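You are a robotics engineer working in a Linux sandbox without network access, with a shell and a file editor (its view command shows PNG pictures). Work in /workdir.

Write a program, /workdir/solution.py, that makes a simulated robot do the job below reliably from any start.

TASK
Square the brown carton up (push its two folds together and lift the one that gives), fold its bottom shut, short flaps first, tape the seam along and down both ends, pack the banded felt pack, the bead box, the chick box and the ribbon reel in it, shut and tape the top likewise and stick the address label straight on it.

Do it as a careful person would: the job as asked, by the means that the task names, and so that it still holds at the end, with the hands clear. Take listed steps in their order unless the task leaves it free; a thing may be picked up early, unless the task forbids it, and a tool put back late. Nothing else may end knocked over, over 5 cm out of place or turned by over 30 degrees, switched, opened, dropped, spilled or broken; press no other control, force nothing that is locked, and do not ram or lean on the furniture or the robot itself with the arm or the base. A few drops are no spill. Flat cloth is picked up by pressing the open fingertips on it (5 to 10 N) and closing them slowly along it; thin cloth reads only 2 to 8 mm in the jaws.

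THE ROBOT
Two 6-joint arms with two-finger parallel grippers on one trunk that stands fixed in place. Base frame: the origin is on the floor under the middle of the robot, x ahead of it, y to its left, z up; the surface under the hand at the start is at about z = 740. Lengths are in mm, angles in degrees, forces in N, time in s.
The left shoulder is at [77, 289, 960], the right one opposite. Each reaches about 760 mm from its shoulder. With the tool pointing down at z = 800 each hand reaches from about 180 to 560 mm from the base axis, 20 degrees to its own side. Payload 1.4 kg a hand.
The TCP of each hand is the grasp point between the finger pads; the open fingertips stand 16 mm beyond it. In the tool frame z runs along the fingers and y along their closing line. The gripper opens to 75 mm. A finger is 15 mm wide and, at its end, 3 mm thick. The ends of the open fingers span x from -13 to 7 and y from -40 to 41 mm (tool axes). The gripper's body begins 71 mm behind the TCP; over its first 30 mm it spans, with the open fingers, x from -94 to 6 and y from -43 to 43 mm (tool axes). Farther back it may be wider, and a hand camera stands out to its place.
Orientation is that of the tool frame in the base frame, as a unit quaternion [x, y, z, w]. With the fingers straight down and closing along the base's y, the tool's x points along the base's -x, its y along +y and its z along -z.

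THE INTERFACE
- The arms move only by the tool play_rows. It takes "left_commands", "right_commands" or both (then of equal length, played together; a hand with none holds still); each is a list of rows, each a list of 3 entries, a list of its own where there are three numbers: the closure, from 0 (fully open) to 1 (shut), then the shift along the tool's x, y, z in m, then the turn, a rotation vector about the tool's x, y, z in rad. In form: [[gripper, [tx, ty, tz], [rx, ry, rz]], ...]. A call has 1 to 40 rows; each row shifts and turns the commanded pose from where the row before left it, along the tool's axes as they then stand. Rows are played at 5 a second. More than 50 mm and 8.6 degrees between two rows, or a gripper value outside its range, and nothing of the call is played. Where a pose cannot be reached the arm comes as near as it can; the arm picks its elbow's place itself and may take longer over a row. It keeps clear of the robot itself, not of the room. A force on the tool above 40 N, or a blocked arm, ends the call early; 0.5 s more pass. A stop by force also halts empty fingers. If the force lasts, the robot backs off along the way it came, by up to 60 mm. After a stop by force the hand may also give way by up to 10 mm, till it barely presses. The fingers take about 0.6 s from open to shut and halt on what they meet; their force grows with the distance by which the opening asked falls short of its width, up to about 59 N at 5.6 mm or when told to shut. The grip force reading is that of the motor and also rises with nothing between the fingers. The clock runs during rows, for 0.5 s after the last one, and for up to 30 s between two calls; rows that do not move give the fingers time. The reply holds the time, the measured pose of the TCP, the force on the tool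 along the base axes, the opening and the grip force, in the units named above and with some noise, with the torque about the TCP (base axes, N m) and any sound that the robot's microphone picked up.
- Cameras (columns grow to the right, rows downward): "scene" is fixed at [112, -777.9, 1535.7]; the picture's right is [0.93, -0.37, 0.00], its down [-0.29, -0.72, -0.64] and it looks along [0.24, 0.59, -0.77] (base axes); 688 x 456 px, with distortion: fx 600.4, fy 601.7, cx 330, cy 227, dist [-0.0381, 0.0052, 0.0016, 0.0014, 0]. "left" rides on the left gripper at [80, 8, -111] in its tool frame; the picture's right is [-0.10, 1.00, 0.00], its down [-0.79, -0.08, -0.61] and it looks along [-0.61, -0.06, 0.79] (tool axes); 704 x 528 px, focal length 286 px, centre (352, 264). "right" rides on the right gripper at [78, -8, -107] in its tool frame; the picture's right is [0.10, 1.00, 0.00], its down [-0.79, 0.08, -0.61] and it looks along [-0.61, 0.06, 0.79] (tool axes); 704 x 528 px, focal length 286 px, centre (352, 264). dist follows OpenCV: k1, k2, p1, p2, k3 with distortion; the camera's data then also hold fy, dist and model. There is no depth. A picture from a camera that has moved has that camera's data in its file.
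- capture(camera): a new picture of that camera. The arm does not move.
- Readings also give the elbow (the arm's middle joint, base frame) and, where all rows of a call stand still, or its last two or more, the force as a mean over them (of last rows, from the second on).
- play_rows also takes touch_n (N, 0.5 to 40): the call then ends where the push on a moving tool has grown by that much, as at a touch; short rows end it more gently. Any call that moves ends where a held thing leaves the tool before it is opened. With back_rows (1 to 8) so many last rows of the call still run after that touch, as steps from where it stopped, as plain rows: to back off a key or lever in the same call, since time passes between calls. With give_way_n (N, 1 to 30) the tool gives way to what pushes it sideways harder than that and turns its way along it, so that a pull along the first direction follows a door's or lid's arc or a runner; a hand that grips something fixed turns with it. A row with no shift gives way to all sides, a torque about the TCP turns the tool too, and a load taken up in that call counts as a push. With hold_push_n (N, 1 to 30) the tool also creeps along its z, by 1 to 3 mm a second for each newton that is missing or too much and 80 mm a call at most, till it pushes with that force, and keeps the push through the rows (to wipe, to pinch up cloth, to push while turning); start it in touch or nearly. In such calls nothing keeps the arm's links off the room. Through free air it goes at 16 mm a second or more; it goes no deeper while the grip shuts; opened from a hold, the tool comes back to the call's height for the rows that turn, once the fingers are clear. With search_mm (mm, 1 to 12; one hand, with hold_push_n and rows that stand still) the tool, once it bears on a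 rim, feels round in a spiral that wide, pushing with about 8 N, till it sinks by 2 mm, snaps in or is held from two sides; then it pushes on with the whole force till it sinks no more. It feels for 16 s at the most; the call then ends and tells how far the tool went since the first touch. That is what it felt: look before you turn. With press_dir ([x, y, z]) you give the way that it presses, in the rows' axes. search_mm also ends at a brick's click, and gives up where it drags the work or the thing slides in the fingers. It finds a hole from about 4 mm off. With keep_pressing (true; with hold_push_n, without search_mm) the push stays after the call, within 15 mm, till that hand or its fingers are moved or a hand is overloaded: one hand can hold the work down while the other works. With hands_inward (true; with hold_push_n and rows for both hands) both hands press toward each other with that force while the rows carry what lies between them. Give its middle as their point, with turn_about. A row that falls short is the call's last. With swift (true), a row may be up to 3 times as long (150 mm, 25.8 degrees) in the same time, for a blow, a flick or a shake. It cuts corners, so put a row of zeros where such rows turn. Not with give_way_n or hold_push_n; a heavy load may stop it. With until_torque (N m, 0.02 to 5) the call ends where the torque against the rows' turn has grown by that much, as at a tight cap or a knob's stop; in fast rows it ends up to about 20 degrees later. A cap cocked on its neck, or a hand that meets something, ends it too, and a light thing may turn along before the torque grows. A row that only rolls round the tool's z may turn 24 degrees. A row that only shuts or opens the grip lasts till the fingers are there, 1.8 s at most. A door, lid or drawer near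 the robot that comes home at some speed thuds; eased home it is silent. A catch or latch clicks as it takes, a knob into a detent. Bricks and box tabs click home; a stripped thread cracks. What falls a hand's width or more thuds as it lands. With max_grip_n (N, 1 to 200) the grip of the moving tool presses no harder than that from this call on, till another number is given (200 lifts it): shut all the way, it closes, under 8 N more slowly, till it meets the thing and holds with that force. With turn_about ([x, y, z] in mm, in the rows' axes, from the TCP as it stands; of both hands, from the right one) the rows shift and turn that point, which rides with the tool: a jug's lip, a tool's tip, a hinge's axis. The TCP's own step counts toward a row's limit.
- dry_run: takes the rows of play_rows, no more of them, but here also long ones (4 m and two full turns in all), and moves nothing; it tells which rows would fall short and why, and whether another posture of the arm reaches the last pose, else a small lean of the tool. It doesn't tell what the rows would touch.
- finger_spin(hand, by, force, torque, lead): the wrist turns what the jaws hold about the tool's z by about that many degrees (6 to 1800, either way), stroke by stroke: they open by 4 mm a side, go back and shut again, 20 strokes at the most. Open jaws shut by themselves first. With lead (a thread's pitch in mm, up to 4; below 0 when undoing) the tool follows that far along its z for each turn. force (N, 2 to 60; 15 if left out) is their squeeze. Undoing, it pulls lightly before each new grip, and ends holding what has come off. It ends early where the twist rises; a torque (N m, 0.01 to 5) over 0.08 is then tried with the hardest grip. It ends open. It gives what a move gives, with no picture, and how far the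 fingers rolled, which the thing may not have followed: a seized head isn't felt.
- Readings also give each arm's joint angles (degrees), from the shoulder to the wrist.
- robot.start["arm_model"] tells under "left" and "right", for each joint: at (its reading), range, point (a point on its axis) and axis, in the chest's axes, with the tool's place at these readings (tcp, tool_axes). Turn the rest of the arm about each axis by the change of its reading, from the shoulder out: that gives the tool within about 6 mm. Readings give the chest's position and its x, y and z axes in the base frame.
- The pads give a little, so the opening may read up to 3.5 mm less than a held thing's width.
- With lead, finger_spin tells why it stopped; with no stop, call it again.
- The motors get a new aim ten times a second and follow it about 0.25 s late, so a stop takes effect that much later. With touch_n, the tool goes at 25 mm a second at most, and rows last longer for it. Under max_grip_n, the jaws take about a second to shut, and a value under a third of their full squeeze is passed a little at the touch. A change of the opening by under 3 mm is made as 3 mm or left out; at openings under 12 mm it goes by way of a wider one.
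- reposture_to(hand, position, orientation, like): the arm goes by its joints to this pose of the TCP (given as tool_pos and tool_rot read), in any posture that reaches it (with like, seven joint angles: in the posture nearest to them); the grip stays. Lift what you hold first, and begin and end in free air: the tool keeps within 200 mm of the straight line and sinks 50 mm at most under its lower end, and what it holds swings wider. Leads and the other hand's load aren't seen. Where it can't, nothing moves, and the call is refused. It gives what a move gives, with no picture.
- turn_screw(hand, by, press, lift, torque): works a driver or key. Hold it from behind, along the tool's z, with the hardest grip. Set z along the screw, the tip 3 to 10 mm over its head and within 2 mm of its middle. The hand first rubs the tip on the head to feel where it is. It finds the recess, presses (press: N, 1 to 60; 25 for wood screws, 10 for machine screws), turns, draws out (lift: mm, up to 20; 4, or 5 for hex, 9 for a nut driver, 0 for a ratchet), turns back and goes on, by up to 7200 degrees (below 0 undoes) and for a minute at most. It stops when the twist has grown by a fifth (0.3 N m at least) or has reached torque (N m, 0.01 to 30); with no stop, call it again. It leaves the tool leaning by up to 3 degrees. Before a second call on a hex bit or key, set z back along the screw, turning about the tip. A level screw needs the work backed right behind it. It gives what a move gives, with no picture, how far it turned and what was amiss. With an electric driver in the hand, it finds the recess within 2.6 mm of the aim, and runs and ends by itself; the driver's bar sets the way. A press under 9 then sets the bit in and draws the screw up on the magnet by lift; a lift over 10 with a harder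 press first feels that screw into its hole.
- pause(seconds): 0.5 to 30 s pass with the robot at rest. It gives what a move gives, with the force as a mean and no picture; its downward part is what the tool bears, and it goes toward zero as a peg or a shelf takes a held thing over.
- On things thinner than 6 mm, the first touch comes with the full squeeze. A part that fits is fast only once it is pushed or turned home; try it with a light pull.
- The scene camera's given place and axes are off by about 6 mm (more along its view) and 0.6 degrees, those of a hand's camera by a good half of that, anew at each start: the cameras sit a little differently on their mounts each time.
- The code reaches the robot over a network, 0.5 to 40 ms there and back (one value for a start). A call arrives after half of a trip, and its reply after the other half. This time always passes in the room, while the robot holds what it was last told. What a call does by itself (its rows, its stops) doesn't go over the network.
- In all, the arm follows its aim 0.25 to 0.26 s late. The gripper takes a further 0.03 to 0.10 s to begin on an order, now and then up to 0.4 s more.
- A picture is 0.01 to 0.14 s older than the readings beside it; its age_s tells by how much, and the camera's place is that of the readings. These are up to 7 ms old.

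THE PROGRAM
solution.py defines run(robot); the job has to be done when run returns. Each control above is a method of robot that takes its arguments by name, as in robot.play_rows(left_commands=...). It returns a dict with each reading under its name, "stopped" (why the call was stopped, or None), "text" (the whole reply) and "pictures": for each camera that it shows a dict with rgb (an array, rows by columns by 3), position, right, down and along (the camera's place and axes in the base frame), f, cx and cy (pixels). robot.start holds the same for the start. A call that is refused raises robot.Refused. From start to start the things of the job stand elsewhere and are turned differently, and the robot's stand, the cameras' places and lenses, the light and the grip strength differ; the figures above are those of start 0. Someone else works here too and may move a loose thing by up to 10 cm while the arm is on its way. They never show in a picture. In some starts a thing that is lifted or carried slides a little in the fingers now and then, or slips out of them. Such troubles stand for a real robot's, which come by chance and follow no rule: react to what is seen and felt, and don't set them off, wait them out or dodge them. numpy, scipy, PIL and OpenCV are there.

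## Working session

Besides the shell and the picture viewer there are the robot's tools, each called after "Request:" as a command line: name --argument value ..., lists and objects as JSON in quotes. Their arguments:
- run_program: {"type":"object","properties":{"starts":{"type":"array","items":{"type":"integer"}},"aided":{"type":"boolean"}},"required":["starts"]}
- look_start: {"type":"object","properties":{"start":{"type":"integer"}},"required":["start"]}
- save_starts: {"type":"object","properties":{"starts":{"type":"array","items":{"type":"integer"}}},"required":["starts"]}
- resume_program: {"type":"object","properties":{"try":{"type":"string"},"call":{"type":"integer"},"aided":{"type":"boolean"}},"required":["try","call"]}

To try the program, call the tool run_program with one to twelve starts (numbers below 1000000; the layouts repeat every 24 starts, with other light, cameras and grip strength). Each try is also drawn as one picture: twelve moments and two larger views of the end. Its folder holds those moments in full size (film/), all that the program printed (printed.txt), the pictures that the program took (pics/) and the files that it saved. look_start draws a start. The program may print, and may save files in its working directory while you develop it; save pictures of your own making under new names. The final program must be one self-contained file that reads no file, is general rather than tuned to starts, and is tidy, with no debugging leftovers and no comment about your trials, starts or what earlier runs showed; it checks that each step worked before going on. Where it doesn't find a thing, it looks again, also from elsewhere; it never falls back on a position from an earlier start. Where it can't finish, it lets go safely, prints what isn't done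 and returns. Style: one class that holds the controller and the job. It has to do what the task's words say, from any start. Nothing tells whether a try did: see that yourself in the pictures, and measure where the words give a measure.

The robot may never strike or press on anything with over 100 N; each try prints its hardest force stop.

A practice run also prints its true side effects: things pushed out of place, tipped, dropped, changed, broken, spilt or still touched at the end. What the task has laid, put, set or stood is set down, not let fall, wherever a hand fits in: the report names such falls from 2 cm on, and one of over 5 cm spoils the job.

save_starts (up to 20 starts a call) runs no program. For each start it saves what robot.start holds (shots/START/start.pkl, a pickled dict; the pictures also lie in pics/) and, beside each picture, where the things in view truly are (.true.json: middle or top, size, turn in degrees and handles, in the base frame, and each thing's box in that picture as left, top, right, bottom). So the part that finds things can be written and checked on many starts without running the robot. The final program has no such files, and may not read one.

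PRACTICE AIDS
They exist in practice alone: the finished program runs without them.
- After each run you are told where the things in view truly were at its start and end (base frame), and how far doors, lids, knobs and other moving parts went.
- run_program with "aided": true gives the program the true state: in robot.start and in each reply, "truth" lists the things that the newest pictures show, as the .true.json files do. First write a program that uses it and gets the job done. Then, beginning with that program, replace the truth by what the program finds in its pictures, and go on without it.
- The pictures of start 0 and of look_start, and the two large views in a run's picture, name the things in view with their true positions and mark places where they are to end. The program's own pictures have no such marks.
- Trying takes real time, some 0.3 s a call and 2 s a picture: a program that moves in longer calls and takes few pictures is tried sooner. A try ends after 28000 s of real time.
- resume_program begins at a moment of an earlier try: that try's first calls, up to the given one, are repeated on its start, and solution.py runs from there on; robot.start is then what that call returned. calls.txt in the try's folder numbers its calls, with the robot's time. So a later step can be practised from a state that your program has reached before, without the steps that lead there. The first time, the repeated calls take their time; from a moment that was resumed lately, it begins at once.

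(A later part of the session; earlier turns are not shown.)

```bash
cd /workdir; ls; wc -l src/*.py dev.py x3.py x.py exp.py
```

```text
__pycache__
c0.txt
c1.txt
cal1.py
cal2.py
cal3.py
cal4.py
core.py
dev.py
exp.py
fake.py
fk.sh
fr.py
geo.py
kin.py
last.sh
lay.py
lib.py
ortho.py
pics
runs
s_tape.py
shots
solution.py
src
st
start0
tile.py
v
x.py
x2.py
x3.py
  172 src/10_geometry.py
   81 src/20_carton.py
  265 src/30_control.py
   56 src/50_turn.py
   95 dev.py
   41 x3.py
  106 x.py
   76 exp.py
  892 total
```

```bash
cd /workdir; cat src/10_geometry.py src/20_carton.py
```

```text
"""Square up a flat carton, tape its bottom, pack it, tape its top and label it.

Lengths are in mm, angles in degrees and forces in N, all in the base frame.
"""
import cv2
import numpy as np
from scipy.optimize import least_squares
from scipy.spatial.transform import Rotation

X, Y, Z = np.eye(3)
TABLE = 740.0
SIDE = {"left": 1, "right": -1}
OTHER = {"left": "right", "right": "left"}

# The arms: link lengths, joint ranges and joint stiffness (N m per rad).
UPPER_ARM, FOREARM, ELBOW_BEND, WRIST = 264.0, 252.2, 13.76, 73.9
WRIST_TO_TCP = np.array([44.0, 0.0, 166.4])
LOWEST = np.array([-148.0, -88.0, 31.0, -88.0, 2.0, -118.0])
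HIGHEST = np.array([173.0, 118.0, 175.0, 88.0, 178.0, 118.0])
STIFFNESS = np.array([80.0, 80.0, 80.0, 10.0, 10.0, 10.0])
STROKE = 75.0
ARMS_APART = 30.0

# The hand as balls: a finger in rows of (z, x from, x to, radius), the rest as (x, y, z, radius).
FINGER_ROWS = ((14, -6, 5, 2), (4, -17, 3, 3.5), (-8, -27, 2, 5), (-22, -38, 0, 7), (-37, -56, -3, 10),
               (-56, -81, -6, 13.5))
HAND_BALLS = ([(x, y, -90, 22) for x in (-74, -44, -14) for y in (-25, 25)]
              + [(-44, 0, z, 33) for z in (-120, -145, -166)]
              + [(x, 0, -119, 10) for x in (5, 25, 45, 62)] + [(88, 0, -119, 24)])

# The carton: half the distances between its creases, its card and its flaps.
HALF_LENGTH, HALF_WIDTH, HALF_HEIGHT, SHORT_CREASE = 110.0, 75.0, 48.0, 44.9
CARD, FLAP = 3.5, 76.0


class Trouble(Exception):
    """A step of the job can't be done."""


def vec(*values):
    return np.array(values, float)


def unit(v):
    v = np.asarray(v, float)
    return v / np.linalg.norm(v, axis=-1, keepdims=True)


def sin(deg):
    return np.sin(np.radians(deg))


def cos(deg):
    return np.cos(np.radians(deg))


def arctan(y, x):
    return np.degrees(np.arctan2(y, x))


def times(amount, direction):
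    """Amounts of any shape, each along a direction."""
    return np.asarray(amount, float)[..., None] * direction


def apply(matrix, v):
    return (matrix @ np.asarray(v, float)[..., None])[..., 0]


def turn(axis, deg):
    """Rotation matrices about an axis; both arguments broadcast."""
    cross = np.cross(np.eye(3), unit(axis)[..., None, :])
    deg = np.asarray(deg, float)[..., None, None]
    return np.eye(3) + sin(deg) * cross + (1 - cos(deg)) * (cross @ cross)


def frame(z, x):
    """Axes, as columns, with the given z and an x as near as may be to the given one."""
    z, x = np.broadcast_arrays(unit(z), np.asarray(x, float))
    x = unit(x - z * (x * z).sum(-1, keepdims=True))
    return np.stack([x, np.cross(z, x), z], -1)


def heading(deg):
    return times(cos(deg), X) + times(sin(deg), Y)


def angle_between(a, b):
    return np.degrees(np.arccos(np.clip(((a * b).sum((-1, -2)) - 1) / 2, -1, 1)))


def combinations(*choices):
    """Every combination of the choices."""
    return [a.ravel() for a in np.meshgrid(*[np.asarray(c, float) for c in choices], indexing="ij")]


def blend(knots, at):
    """Rows on the polygon through the knots, at fractional knot numbers."""
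    knots = np.asarray(knots, float)
    low = np.clip(np.floor(at).astype(int), 0, max(len(knots) - 2, 0))
    share = (at - low).reshape(-1, *[1] * (knots.ndim - 1))
    return knots[low] * (1 - share) + knots[np.minimum(low + 1, len(knots) - 1)] * share


def forward(hand, q):
    """The TCP, the tool's axes, the arm's joints and the wrist link's axes, as the motors reckon them."""
    side = SIDE[hand]
    q = np.moveaxis(np.asarray(q, float), -1, 0)
    swing = turn(Z, -side * q[0])
    points = [vec(60, 300 * side, 960) + 20 * swing[..., 0]]
    for length, lean in ((UPPER_ARM, q[1]), (FOREARM, q[1] + q[2] - ELBOW_BEND), (WRIST, q[1] + q[2] + q[3])):
        points.append(points[-1] + length * (times(sin(lean), swing[..., 0]) + times(cos(lean), Z)))
    link = swing @ turn(Y, q[1] + q[2] + q[3])
    axes = link @ turn(X, side * (90 - q[4])) @ turn(Z, -side * q[5])
    return points[-1] + axes @ WRIST_TO_TCP, axes, points, link


def inverse(hand, position, axes):
    """The joint angles for a pose of the TCP; out of reach, the elbow is straight."""
    side = SIDE[hand]
    wrist = position - axes @ WRIST_TO_TCP - vec(60, 300 * side, 960)
    swing = arctan(wrist[..., 1], wrist[..., 0])
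    local = turn(Z, -swing) @ axes
    pitch = (arctan(local[..., 0, 2], local[..., 2, 2]) + 60) % 360 - 60
    yaw = np.degrees(np.arcsin(np.clip(-local[..., 1, 2], -1, 1)))
    rest = turn(X, -yaw) @ turn(Y, -pitch) @ local
    out = np.hypot(wrist[..., 0], wrist[..., 1]) - 20 - WRIST * sin(pitch)
    up = wrist[..., 2] - WRIST * cos(pitch)
    span = np.hypot(out, up)
    bend = np.degrees(np.arccos(np.clip((span ** 2 - UPPER_ARM ** 2 - FOREARM ** 2) / (2 * UPPER_ARM * FOREARM), -1, 1)))
    lean = arctan(out, up) - arctan(FOREARM * sin(bend), UPPER_ARM + FOREARM * cos(bend))
    q = [-side * swing, lean, bend + ELBOW_BEND, pitch - lean - bend - ELBOW_BEND, 90 - side * yaw,
         -side * arctan(rest[..., 1, 0], rest[..., 0, 0])]
    return np.stack(q, -1)


def margin(q):
    """How far the joints are from the ends of their ranges."""
    return np.minimum(q - LOWEST, HIGHEST - q).min(-1)


def attitudes(step=13, most=105):
    """Tool axes spread evenly over all that point down or lean by up to the given angle."""
    ways = [times(sin(tilt), heading(np.linspace(0, 360, 1 + int(360 * sin(tilt) / step), endpoint=False))) - cos(tilt) * Z
            for tilt in np.arange(0, most, step)]
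    upright = frame(np.vstack(ways), vec(0.01, 0.003, 1))
    return (upright[:, None] @ turn(Z, np.arange(0, 360, 15))).reshape(-1, 3, 3)


def hand_balls(opening):
    """Balls (x, y, z, radius) that fill the hand, in tool axes."""
    fingers = [(x, side * (opening / 2 + r), z, r) for z, first, last, r in FINGER_ROWS for side in (1, -1)
               for x in np.linspace(first, last, 2 + int((last - first) / (1.5 * r + 9)))]
    return np.array(fingers + HAND_BALLS, float)


def block_gaps(centres, blocks):
    """The distance of each point from the nearest block; a block is (centre, axes, half size)."""
    middle, axes, half = (np.array(part, np.float32) for part in zip(*blocks))
    columns = axes.transpose(1, 2, 0).reshape(3, -1)
    local = centres.astype(np.float32) @ columns - np.einsum("mi,mij->jm", middle, axes).ravel()
    beyond = np.abs(local).reshape(*local.shape[:-1], 3, len(half)) - half.T
    outside = np.sqrt((np.maximum(beyond, 0) ** 2).sum(-2))
    return (outside + np.minimum(beyond.max(-2), 0)).min(-1)


def ball_gaps(balls, others):
    """The least distance between two sets of balls, each (centres, radii)."""
    (a, radii), (b, other_radii) = balls, others
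    squares = (a * a).sum(-1)[..., :, None] + (b * b).sum(-1)[..., None, :] - 2 * a @ np.swapaxes(b, -1, -2)
    return (np.sqrt(np.maximum(squares, 0)) - radii[:, None] - other_radii).min((-1, -2))



TIP = vec(-0.5, 0, 16)
ATTITUDES = attitudes()
OUTSIDE = vec(HALF_LENGTH + CARD, HALF_WIDTH + CARD, HALF_HEIGHT)
FLAPS = {"right": (0, 1), "left": (0, -1), "far": (1, 1), "near": (1, -1)}


def upright(centre, axes):
    """The pose of a standing carton, with z up and x along its seam to the right."""
    return centre, frame(Z, axes[:, 0] * -np.sign(axes[1, 0]))


def crease(box, name):
    """The middle of an upper flap's crease, the way out of its wall and its half length."""
    (centre, axes), (axis, sign) = box, FLAPS[name]
    out = sign * axes[:, axis]
    return (centre + out * (OUTSIDE[axis] - CARD / 2) + Z * (SHORT_CREASE, HALF_HEIGHT)[axis], out,
            (HALF_WIDTH, HALF_LENGTH)[axis])


def on_flap(box, name, deg, radius, along=0.0, off=CARD / 2):
    """A point on the outside of an upper flap that is folded in by an angle, and the flap's normal."""
    middle, out, _ = crease(box, name)
    normal = cos(deg) * out + sin(deg) * Z
    return middle + radius * (cos(deg) * Z - sin(deg) * out) + off * normal + along * np.cross(Z, out), normal


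def open_carton(box, folds):
    """Blocks for the walls of a standing carton and for those upper flaps whose angles are given."""
    blocks = []
    for name in FLAPS:
        middle, out, half = crease(box, name)
        blocks.append((vec(*middle[:2], (middle[2] + TABLE) / 2), frame(Z, out), vec(CARD / 2, half, (middle[2] - TABLE) / 2)))
        if name in folds:
            point, normal = on_flap(box, name, folds[name], FLAP / 2, off=0)
            blocks.append((point, frame(unit(point - middle), normal), vec(CARD / 2, half, FLAP / 2)))
    return blocks


def whole_carton(box, ends):
    """One block round a carton whose flaps stand out by so much at its two ends."""
    (centre, axes), (below, above) = box, ends
    return centre + axes[:, 2] * (above - below) / 2, axes, OUTSIDE + Z * (above + below) / 2


def tube(box, hinge):
    """Blocks for a carton with all flaps out, without the long bottom flap at the hinge."""
    (centre, axes), reach = box, HALF_HEIGHT + FLAP
    walls = [(side * (OUTSIDE[0] - CARD / 2) * X, vec(CARD / 2, HALF_WIDTH, reach)) for side in (1, -1)]
    walls += [(-hinge[1] * Y, vec(HALF_LENGTH, CARD / 2, reach)), (FLAP / 2 * Z, OUTSIDE + FLAP / 2 * Z)]
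    return [(centre + axes @ middle, axes, half) for middle, half in walls]


def lowest_point(block):
    return block[0][2] - np.abs(block[1][2]) @ block[2]


def press_knot(point, normal, force, blocks, axes=ATTITUDES):
    """A knot at which the shut fingertips push on a face; they hold best with their ends or narrow sides."""
    local = apply(np.swapaxes(axes, -1, -2), normal)
    dislike = (1 + local[..., 2]) / 2 + 4 * np.maximum(np.abs(local[..., 1]) - 0.3, 0)
    return dict(place=point + times(np.abs(local) @ vec(7.5, 3, 0), normal), axes=axes, force=-force * normal,
                blocks=blocks, dislike=np.where(local[..., 2] > 0.15, np.inf, dislike))


def hook_knot(box, name, deg, radius, force, blocks, opening, along=0.0, rise=0.0):
    """A knot at which the jaws straddle a flap's edge and the outer finger's pad pushes the flap."""
    point, normal = on_flap(box, name, deg, radius, along)
    out = crease(box, name)[1]
    tilt, lean, swivel, side = combinations(range(-40, 51, 8), range(-60, 61, 10), (-20, -10, 0, 10, 20), (1, -1))
    across = np.cross(Z, out)
    fingers = times(cos(lean), -times(cos(tilt), Z) - times(sin(tilt), out)) + times(sin(lean), across)
    axes = frame(fingers, times(side, across)) @ turn(Z, swivel)
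    inward = axes[:, :, 1] * -np.sign(axes[:, :, 1] @ out)[:, None]
    local = apply(np.swapaxes(axes, 1, 2), normal)
    place = point + rise * Z + inward * opening / 2 + times(7.5 * np.abs(local[:, 0]), normal)
    slant = tilt + max(deg, 0)
    dislike = (swivel / 20) ** 2 + (lean / 60) ** 2 + (np.maximum(slant - 100, 0) / 25) ** 2
    return dict(place=place, axes=axes, force=-force * normal, blocks=blocks,
                dislike=np.where((slant >= 0) & (slant < 145), dislike, np.inf))
```

```bash
cd /workdir; cat src/30_control.py src/50_turn.py
```

```text
class Packer:
    """The controller of both arms, and the job."""

    def __init__(self, robot):
        self.robot = robot
        self.reading = robot.start
        self.random = np.random.default_rng(0)
        self.joint_error = {hand: np.zeros(6) for hand in SIDE}
        self.base_error = {hand: np.zeros(3) for hand in SIDE}
        self.mount_error = {hand: np.zeros(6) for hand in SIDE}
        self.aim = {hand: self.angles(hand) for hand in SIDE}
        self.sag = {hand: np.zeros(6) for hand in SIDE}
        self.opening = {hand: STROKE for hand in SIDE}
        self.load = {hand: np.zeros((0, 4)) for hand in SIDE}
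        self.blocks = {"table": (vec(500, 0, TABLE - 100), np.eye(3), vec(900, 1200, 100)),
                       "stand": (vec(-20, 0, 600), np.eye(3), vec(150, 400, 295))}

    # ------------------------------------------------------------------ kinematics

    def angles(self, hand):
        """The arm's joint angles as they read now."""
        axes = Rotation.from_quat(self.reading[hand + "_tool_rot"]).as_matrix()
        fine = inverse(hand, np.array(self.reading[hand + "_tool_pos"], float), axes)
        coarse = np.delete(np.array(self.reading[hand + "_joint angles"], float), 2)
        return fine if np.abs(fine - coarse).max() < 1 else coarse

    def pose(self, hand, q=None, point=(0, 0, 0)):
        """Where a point of the tool truly is, and the tool's axes, at these joint readings or now."""
        q = self.angles(hand) if q is None else q
        position, axes = forward(hand, q + self.joint_error[hand])[:2]
        return position + self.base_error[hand] + apply(axes, point), axes

    def solve(self, hand, place, axes, point=(0, 0, 0)):
        """Joint readings that bring a point of the tool to a place."""
        position = place - apply(axes, point) - self.base_error[hand]
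        return inverse(hand, position, np.broadcast_to(axes, position.shape + (3,))) - self.joint_error[hand]

    def jacobian(self, hand, q, point):
        """The point's motion (m) for a radian of each joint, one joint a row."""
        position, axes, (shoulder, elbow, wrist, neck), link = forward(hand, q + self.joint_error[hand])
        place, side, across = position + apply(axes, point), SIDE[hand], link[..., 1]
        joints = ((-side * Z, vec(60, 300 * side, 0)), (across, shoulder), (across, elbow), (across, wrist),
                  (-side * link[..., 0], neck), (-side * axes[..., 2], neck))
        return np.stack([np.cross(axis, place - origin) for axis, origin in joints], -2) / 1000

    def loaded(self, hand, q, force, point):
        """The aim at which the soft arm stands at q while the point pushes with the force."""
        return q + np.degrees(apply(self.jacobian(hand, q, point), force) / STIFFNESS)

    def push(self, hand, point):
        """The force with which a point of the tool pushes, from how far the joints have given way."""
        q = self.angles(hand)
        weight = 1 / vec(6, 6, 6, 1, 1, 1)
        torque = STIFFNESS * np.radians(self.aim[hand] - self.sag[hand] - q)
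        return np.linalg.lstsq(weight[:, None] * self.jacobian(hand, q, point), weight * torque, rcond=None)[0]

    # ------------------------------------------------------------------ planning

    def balls(self, hand, q, opening=None):
        """Centres and radii of the balls that fill the hand, its load and the arm."""
        position, axes, (shoulder, elbow, wrist, neck), link = forward(hand, q + self.joint_error[hand])
        local = np.vstack([hand_balls(self.opening[hand] if opening is None else opening), self.load[hand]])
        arm = [neck + link @ vec(-60, 0, 0), neck + link @ vec(-55, 0, -45), wrist]
        arm += [wrist + (elbow - wrist) * share for share in (0.2, 0.4, 0.6, 0.8, 1)]
        arm += [elbow + (shoulder - elbow) * share for share in (0.25, 0.5)]
        centres = np.concatenate([position[..., None, :] + local[:, :3] @ np.swapaxes(axes, -1, -2),
                                  np.stack(arm, -2)], -2)
        return centres + self.base_error[hand], np.r_[local[:, 3], 42, 32, 42, [38] * 5, 40, 40]

    def clearance(self, hand, q, blocks, opening=None, touching=False):
        """The least gap to the blocks; if the fingertips touch, a smaller gap counts as much near them."""
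        centres, radii = self.balls(hand, q, opening)
        gaps = block_gaps(centres, blocks) - radii
        if touching:
            behind = 16 - hand_balls(0)[:, 2]
            fingers = gaps[..., :len(behind)]
            fingers[...] = np.where(behind < 5, 25, fingers * np.maximum(50 / behind, 1))
        return gaps.min(-1)

    def arms_gap(self, hand, q, other_q, opening=None, other_opening=None):
        return ball_gaps(self.balls(hand, q, opening), self.balls(OTHER[hand], other_q, other_opening))

    def surroundings(self, *without):
        return [block for name, block in self.blocks.items() if not name.startswith(without)]

    def plan(self, hand, knots, point, opening, beside=None, rigid=False, touching=False):
        """The best way through knots, each of which offers many poses for a point of the tool.

        A knot is a dict of place, axes, blocks and, if need be, force and dislike. A rigid way takes the same one
        of the poses at every knot. The other arm stands at beside, or goes through it knot by knot.
        """
        found = []
        for knot in knots:
            q = self.solve(hand, knot["place"], knot["axes"], point).reshape(-1, 6)
            room = np.minimum(margin(q), margin(self.loaded(hand, q, knot.get("force", 0 * Z), point)))
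            found.append((q, np.where(room > 1.5, np.maximum(14 - room, 0) ** 2 / 25 + knot.get("dislike", 0), np.inf)))
        able = np.isfinite(sum(cost for _, cost in found)) if rigid else True
        total, trail = None, []
        for number, (knot, (q, cost)) in enumerate(zip(knots, found)):
            index = np.flatnonzero(able & np.isfinite(cost))
            gap = self.clearance(hand, q[index], knot["blocks"], opening, touching)
            index, cost = index[gap > 0], (cost[index] + np.maximum(22 - gap, 0) ** 3 / 700)[gap > 0]
            if beside is not None:
                other = beside["q"][number] if isinstance(beside, dict) else beside
                gap = self.arms_gap(hand, q[index], other, opening, beside["opening"] if isinstance(beside, dict) else None)
                index, cost = index[gap > ARMS_APART], (cost + np.maximum(55 - gap, 0) ** 2 / 150)[gap > ARMS_APART]
            if not len(index):
                return None
            before = np.zeros(len(index), int)
            if total is not None:
                last, last_q = trail[-1][:2]
                a, b = q[index], last_q
                step = ((a * a).sum(1)[:, None] + (b * b).sum(1) - 2 * a @ b.T) / 300
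                step = np.where(index[:, None] == last, step, np.inf if rigid else step + step ** 2 / 8 + 0.3) + total
                before, cost = step.argmin(1), cost + step.min(1)
            total = cost
            trail.append((index, q[index], before))
            if rigid:
                able = np.isin(np.arange(len(q)), index)
        choice, indices, way = total.argmin(), [], []
        for index, q, before in trail[::-1]:
            indices, way, choice = [index[choice]] + indices, [q[choice]] + way, before[choice]
        force = np.array([knot.get("force", 0 * Z) for knot in knots])
        return dict(q=np.array(way), aims=self.loaded(hand, np.array(way), force, point), index=indices[0],
                    cost=total.min(), opening=opening)

    def plan_one(self, hand, what, knots, point, opening, **manner):
        way = self.plan(hand, knots, point, opening, self.angles(OTHER[hand]), **manner)
        if way is None:
            raise Trouble(f"the {hand} hand finds no way to {what}")
        return way

    def plan_both(self, what, tasks):
        """Ways for both hands that keep clear of each other; a task holds the arguments of plan."""
        pairs = []
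        for hand in SIDE:
            first = self.plan(hand, **tasks[hand])
            second = first and self.plan(OTHER[hand], beside=first, **tasks[OTHER[hand]])
            if second:
                pairs.append({hand: first, OTHER[hand]: second})
        if not pairs:
            raise Trouble(f"the hands find no way to {what}")
        return min(pairs, key=lambda pair: sum(way["cost"] for way in pair.values()))

    def route(self, hand, goal, other_q, blocks, opening):
        """Knots of a way through free air from the arm's aim to the goal, or None."""
        start = self.angles(hand)
        other = self.balls(OTHER[hand], other_q)
        share = np.linspace(0, 1, 8, endpoint=False)[:, None]

        def gaps(q):
            balls = self.balls(hand, q, opening)
            return np.minimum((block_gaps(balls[0], blocks) - balls[1]).min(-1), ball_gaps(balls, other) - ARMS_APART + 15)

        def rate(vias):
            knots = np.concatenate([np.broadcast_to(start, (len(vias), 1, 6)), vias,
                                    np.broadcast_to(goal, (len(vias), 1, 6))], 1)
            legs = np.diff(knots, axis=1)
            q = (knots[:, :-1, None] + legs[:, :, None] * share).reshape(len(vias), -1, 6)
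            length = np.linalg.norm(legs * vec(2, 2, 1.5, 1, 1, 0.7), axis=-1)
            gap = gaps(q)
            crowding = (np.maximum(35 - gap, 0) ** 2 * np.repeat(length + 3, len(share), 1)).sum(1) / 1500
            return length.sum(1) + crowding + 30 * np.maximum(least - gap.min(1), 0)

        least = min(12, gaps(np.array([start, goal])).min() - 2)
        straight = start + (goal - start) * np.linspace(0, 1, 5)[1:-1, None]
        if gaps(start + (goal - start) * np.linspace(0, 1, 40)[:, None]).min() > min(30, least + 1.5):
            if least < 12 or rate(straight[None])[0] < 1.2 * np.linalg.norm((goal - start) * vec(2, 2, 1.5, 1, 1, 0.7)):
                return np.array([goal])
        for attempt in range(4):
            vias, cost = straight, np.inf
            for spread in (22 + 10 * attempt, 20, 14, 14, 9, 9, 6, 6, 4, 3):
                noise = self.random.normal(size=(40, 3, 6)) * 0.6 + self.random.normal(size=(40, 1, 6)) * 0.8
                noise *= self.random.random((40, 3, 1)) * (self.random.random((40, 1, 6)) < 0.7)
                trials = np.clip(vias + spread * noise, LOWEST + vec(4, 4, 4, 4, 6, 4), HIGHEST - vec(4, 4, 4, 4, 6, 4))
                costs = rate(trials)
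                if costs.min() < cost:
                    vias, cost = trials[costs.argmin()], costs.min()
            knots = np.vstack([start, vias, goal])
            if gaps(blend(knots, np.linspace(0, 4, 120))).min() > least - 2:
                return knots[1:]
        return None

    # ------------------------------------------------------------------ moving

    def call(self, name, **arguments):
        reply = getattr(self.robot, name)(**arguments)
        self.reading = {**self.reading, **reply}
        return reply

    def play(self, ways, openings=None, mm=10.0, deg=3.0, **manner):
        """Take the arms' aims through knots, knot by knot together; tells whether they got through."""
        for hand in ways:
            self.opening[hand] = (openings or {}).get(hand, self.opening[hand])
        knots = {hand: np.vstack([self.aim[hand], way]) for hand, way in ways.items()}
        count = max(len(way) for way in knots.values()) - 1
        fine = np.linspace(0, count, 24 * count + 1)
        effort = np.full(len(fine) - 1, 1e-4)
        for hand, way in knots.items():
            q = blend(way, fine * (len(way) - 1) / count)
            position, axes = forward(hand, q)[:2]
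            effort = np.max([effort, np.linalg.norm(np.diff(position, axis=0), axis=1) / mm,
                             angle_between(axes[1:], axes[:-1]) / deg, np.abs(np.diff(q, axis=0)).max(1) / 10], 0)
        effort = np.r_[0, np.cumsum(effort)]
        steps = np.interp(np.linspace(0, effort[-1], int(np.ceil(effort[-1])) + 1), effort, fine)
        for first in range(0, len(steps) - 1, 40):
            commands, ends = {}, {}
            for hand, way in knots.items():
                q = blend(way, steps[first:first + 41] * (len(way) - 1) / count)
                position, axes = forward(hand, q)[:2]
                back = np.swapaxes(axes[:-1], 1, 2)
                shifts = apply(back, np.diff(position, axis=0)) / 1000
                turns = Rotation.from_matrix(back @ axes[1:]).as_rotvec()
                closure = float(1 - self.opening[hand] / STROKE)
                commands[hand + "_commands"] = [[closure, s.tolist(), t.tolist()] for s, t in zip(shifts, turns)]
                ends[hand] = q[-1]
            reading = self.call("play_rows", **commands, **manner)
            if reading["stopped"] or any("out of reach" in key for key in reading):
                self.aim.update({hand: self.angles(hand) for hand in ways})
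                return False
            self.aim.update(ends)
        return True

    def jaws(self, hand, opening, **manner):
        """Open or shut the jaws and tell how wide they stand."""
        self.opening[hand] = opening
        row = [float(1 - opening / STROKE), [0, 0, 0], [0, 0, 0]]
        return self.call("play_rows", **{hand + "_commands": [row] * 2}, **manner)[hand + "_grip_width"]

    def travel(self, goals, openings=None, blocks=None, mm=40.0, deg=7.5):
        """Take one arm or both through free air to new joint angles."""
        blocks = blocks or self.surroundings()
        openings = {hand: (openings or {}).get(hand, self.opening[hand]) for hand in goals}
        widest = {hand: max(openings[hand], self.opening[hand]) for hand in goals}
        for order in (list(goals), list(goals)[::-1])[:len(goals)]:
            places, ways = {hand: self.angles(hand) for hand in SIDE}, {}
            for hand in order:
                ways[hand] = self.route(hand, goals[hand], places[OTHER[hand]], blocks, widest[hand])
                places[hand] = goals[hand]
            if all(way is not None for way in ways.values()):
                break
        else:
            raise Trouble("there is no free way for the arms")
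        moves = [{hand: way} for hand, way in ways.items()]
        if len(ways) == 2:
            both = [blend(np.vstack([self.aim[hand], ways[hand]]), np.linspace(0, len(ways[hand]), 40)) for hand in SIDE]
            if self.arms_gap("left", *both, widest["left"], widest["right"]).min() > ARMS_APART:
                moves = [ways]
        for move in moves:
            if not self.play(move, openings, mm, deg):
                raise Trouble("an arm was stopped on its way")

    def arrive(self, ways, blocks=None):
        """Travel to the first knots of planned ways and learn how far the arms sag there."""
        self.travel({hand: way["q"][0] + self.sag[hand] for hand, way in ways.items()},
                    {hand: way["opening"] for hand, way in ways.items()}, blocks)
        for hand in ways:
            self.sag[hand] += 0.7 * (self.aim[hand] - self.angles(hand) - self.sag[hand])

    def follow(self, ways, knots, mm=8.0, deg=3.0):
        """Go through some knots of planned ways, with their forces."""
        aims = {hand: np.clip(way["aims"][knots] + self.sag[hand], LOWEST + 0.3, HIGHEST - 0.3) for hand, way in ways.items()}
        if not self.play(aims, mm=mm, deg=deg):
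            raise Trouble("an arm was stopped at its work")

    # ------------------------------------------------------------------ turning the carton

    def flight(self, start, goal, roll, ends):
        """Poses (share of the way, centre, axes) in which the carton goes clear of the table, rolling about its length."""
        (centre, axes), (end_centre, end_axes) = start, goal
        along = axes[:, 0] * -np.sign(axes[1, 0])
        swing = Rotation.from_matrix(end_axes @ (turn(along, roll) @ axes).T).as_rotvec()
        path = [(share, centre + (end_centre - centre) * share,
                 Rotation.from_rotvec(swing * share).as_matrix() @ turn(along, roll * share) @ axes)
                for share in np.linspace(0, 1, 3 + int(abs(roll) / 18))]
        lifts = [TABLE + 20 - lowest_point(whole_carton(box, ends)) for _, *box in path]
        return [(share, c + Z * lift, a) for lift, (share, c, a) in zip(lifts, path)]

    def plan_stand(self, hand, start, goal, bend=25.0):
        """A way on which one hand takes the lying carton by its upper bottom flap and stands it up.

        The hand comes from above, so the jaws first bend the flap up; the carton follows as it is lifted.
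        """
        centre, axes = start
        hinge = vec(0, np.sign(axes[2, 1]) * (OUTSIDE[1] - CARD / 2), -HALF_HEIGHT)
        tilted = turn(np.cross(Z, axes[:, 2]), bend) @ axes
        taken = centre + axes @ hinge - tilted @ hinge, tilted
        slant, side, along = combinations(range(-72, 73, 6), (1, -1), (-30, -15, 0, 15, 30))
        fingers = times(cos(slant), Z) + times(sin(slant), X)
        grip = frame(fingers, times(side, np.cross(Y, fingers)))
        point = hinge - (FLAP - 16) * Z + times(along, X)
        steps = ([(taken[0] + rise * Z, tilted, back, start) for rise, back in ((-18, 60), (-18, 0), (6, 0))]
                 + [(c, a, 0, (c, a)) for _, c, a in self.flight(taken, goal, bend - 90, (FLAP, FLAP))]
                 + [(goal[0] - 3 * Z, goal[1], 0, goal), (*goal, 50, goal)])
        knots = [dict(place=c + apply(a, point - back * fingers), axes=a @ grip, dislike=np.abs(along) / 60,
                      blocks=self.surroundings() + tube(box, hinge)) for c, a, back, box in steps]
        return self.plan(hand, knots, 0 * Z, 64, self.angles(OTHER[hand]), rigid=True)

    def plan_carry(self, start, goal, roll, ends, squeeze=8.0):
        """Ways on which the hands lift the carton by its end walls, roll it about its length and set it down.

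        The left hand's open fingertips turn it; the right hand's shut ones are the bearing opposite.
        """
        steps = ([(0, *start, gap, force, 0) for gap, force in ((28, 0), (3, 0), (0, squeeze))]
                 + [(*pose, 0, squeeze, 0.5) for pose in self.flight(start, goal, roll, ends)]
                 + [(1, goal[0] - 2 * Z, goal[1], 0, squeeze, 0)] + [(1, *goal, gap, 0, 0) for gap in (3, 28)])
        inward = -np.sign(start[1][1, 0]) * X
        spin, first, last = combinations(range(0, 360, 10), (-20, -8, 4, 15), (-20, -8, 4, 15))
        knots = {hand: [] for hand in SIDE}
        for share, c, a, gap, force, weight in steps:
            blocks, normal = self.surroundings() + [whole_carton((c, a), ends)], a @ inward
            pitch, up = first + (last - first) * share, times(cos(spin), Y) + times(sin(spin), Z)
            driver = a @ frame(times(cos(pitch), inward) + times(sin(pitch), up), up)
            for hand, choice in (("left", driver), ("right", ATTITUDES)):
                out = -SIDE[hand] * normal
                knot = press_knot(c + out * (OUTSIDE[0] + gap), out, force, blocks, choice)
                knots[hand].append({**knot, "force": knot["force"] + weight * Z})
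        return self.plan_both("turn the carton", {
            "left": dict(knots=knots["left"], point=TIP, opening=60, rigid=True, touching=True),
            "right": dict(knots=knots["right"], point=TIP, opening=0, touching=True)})
```

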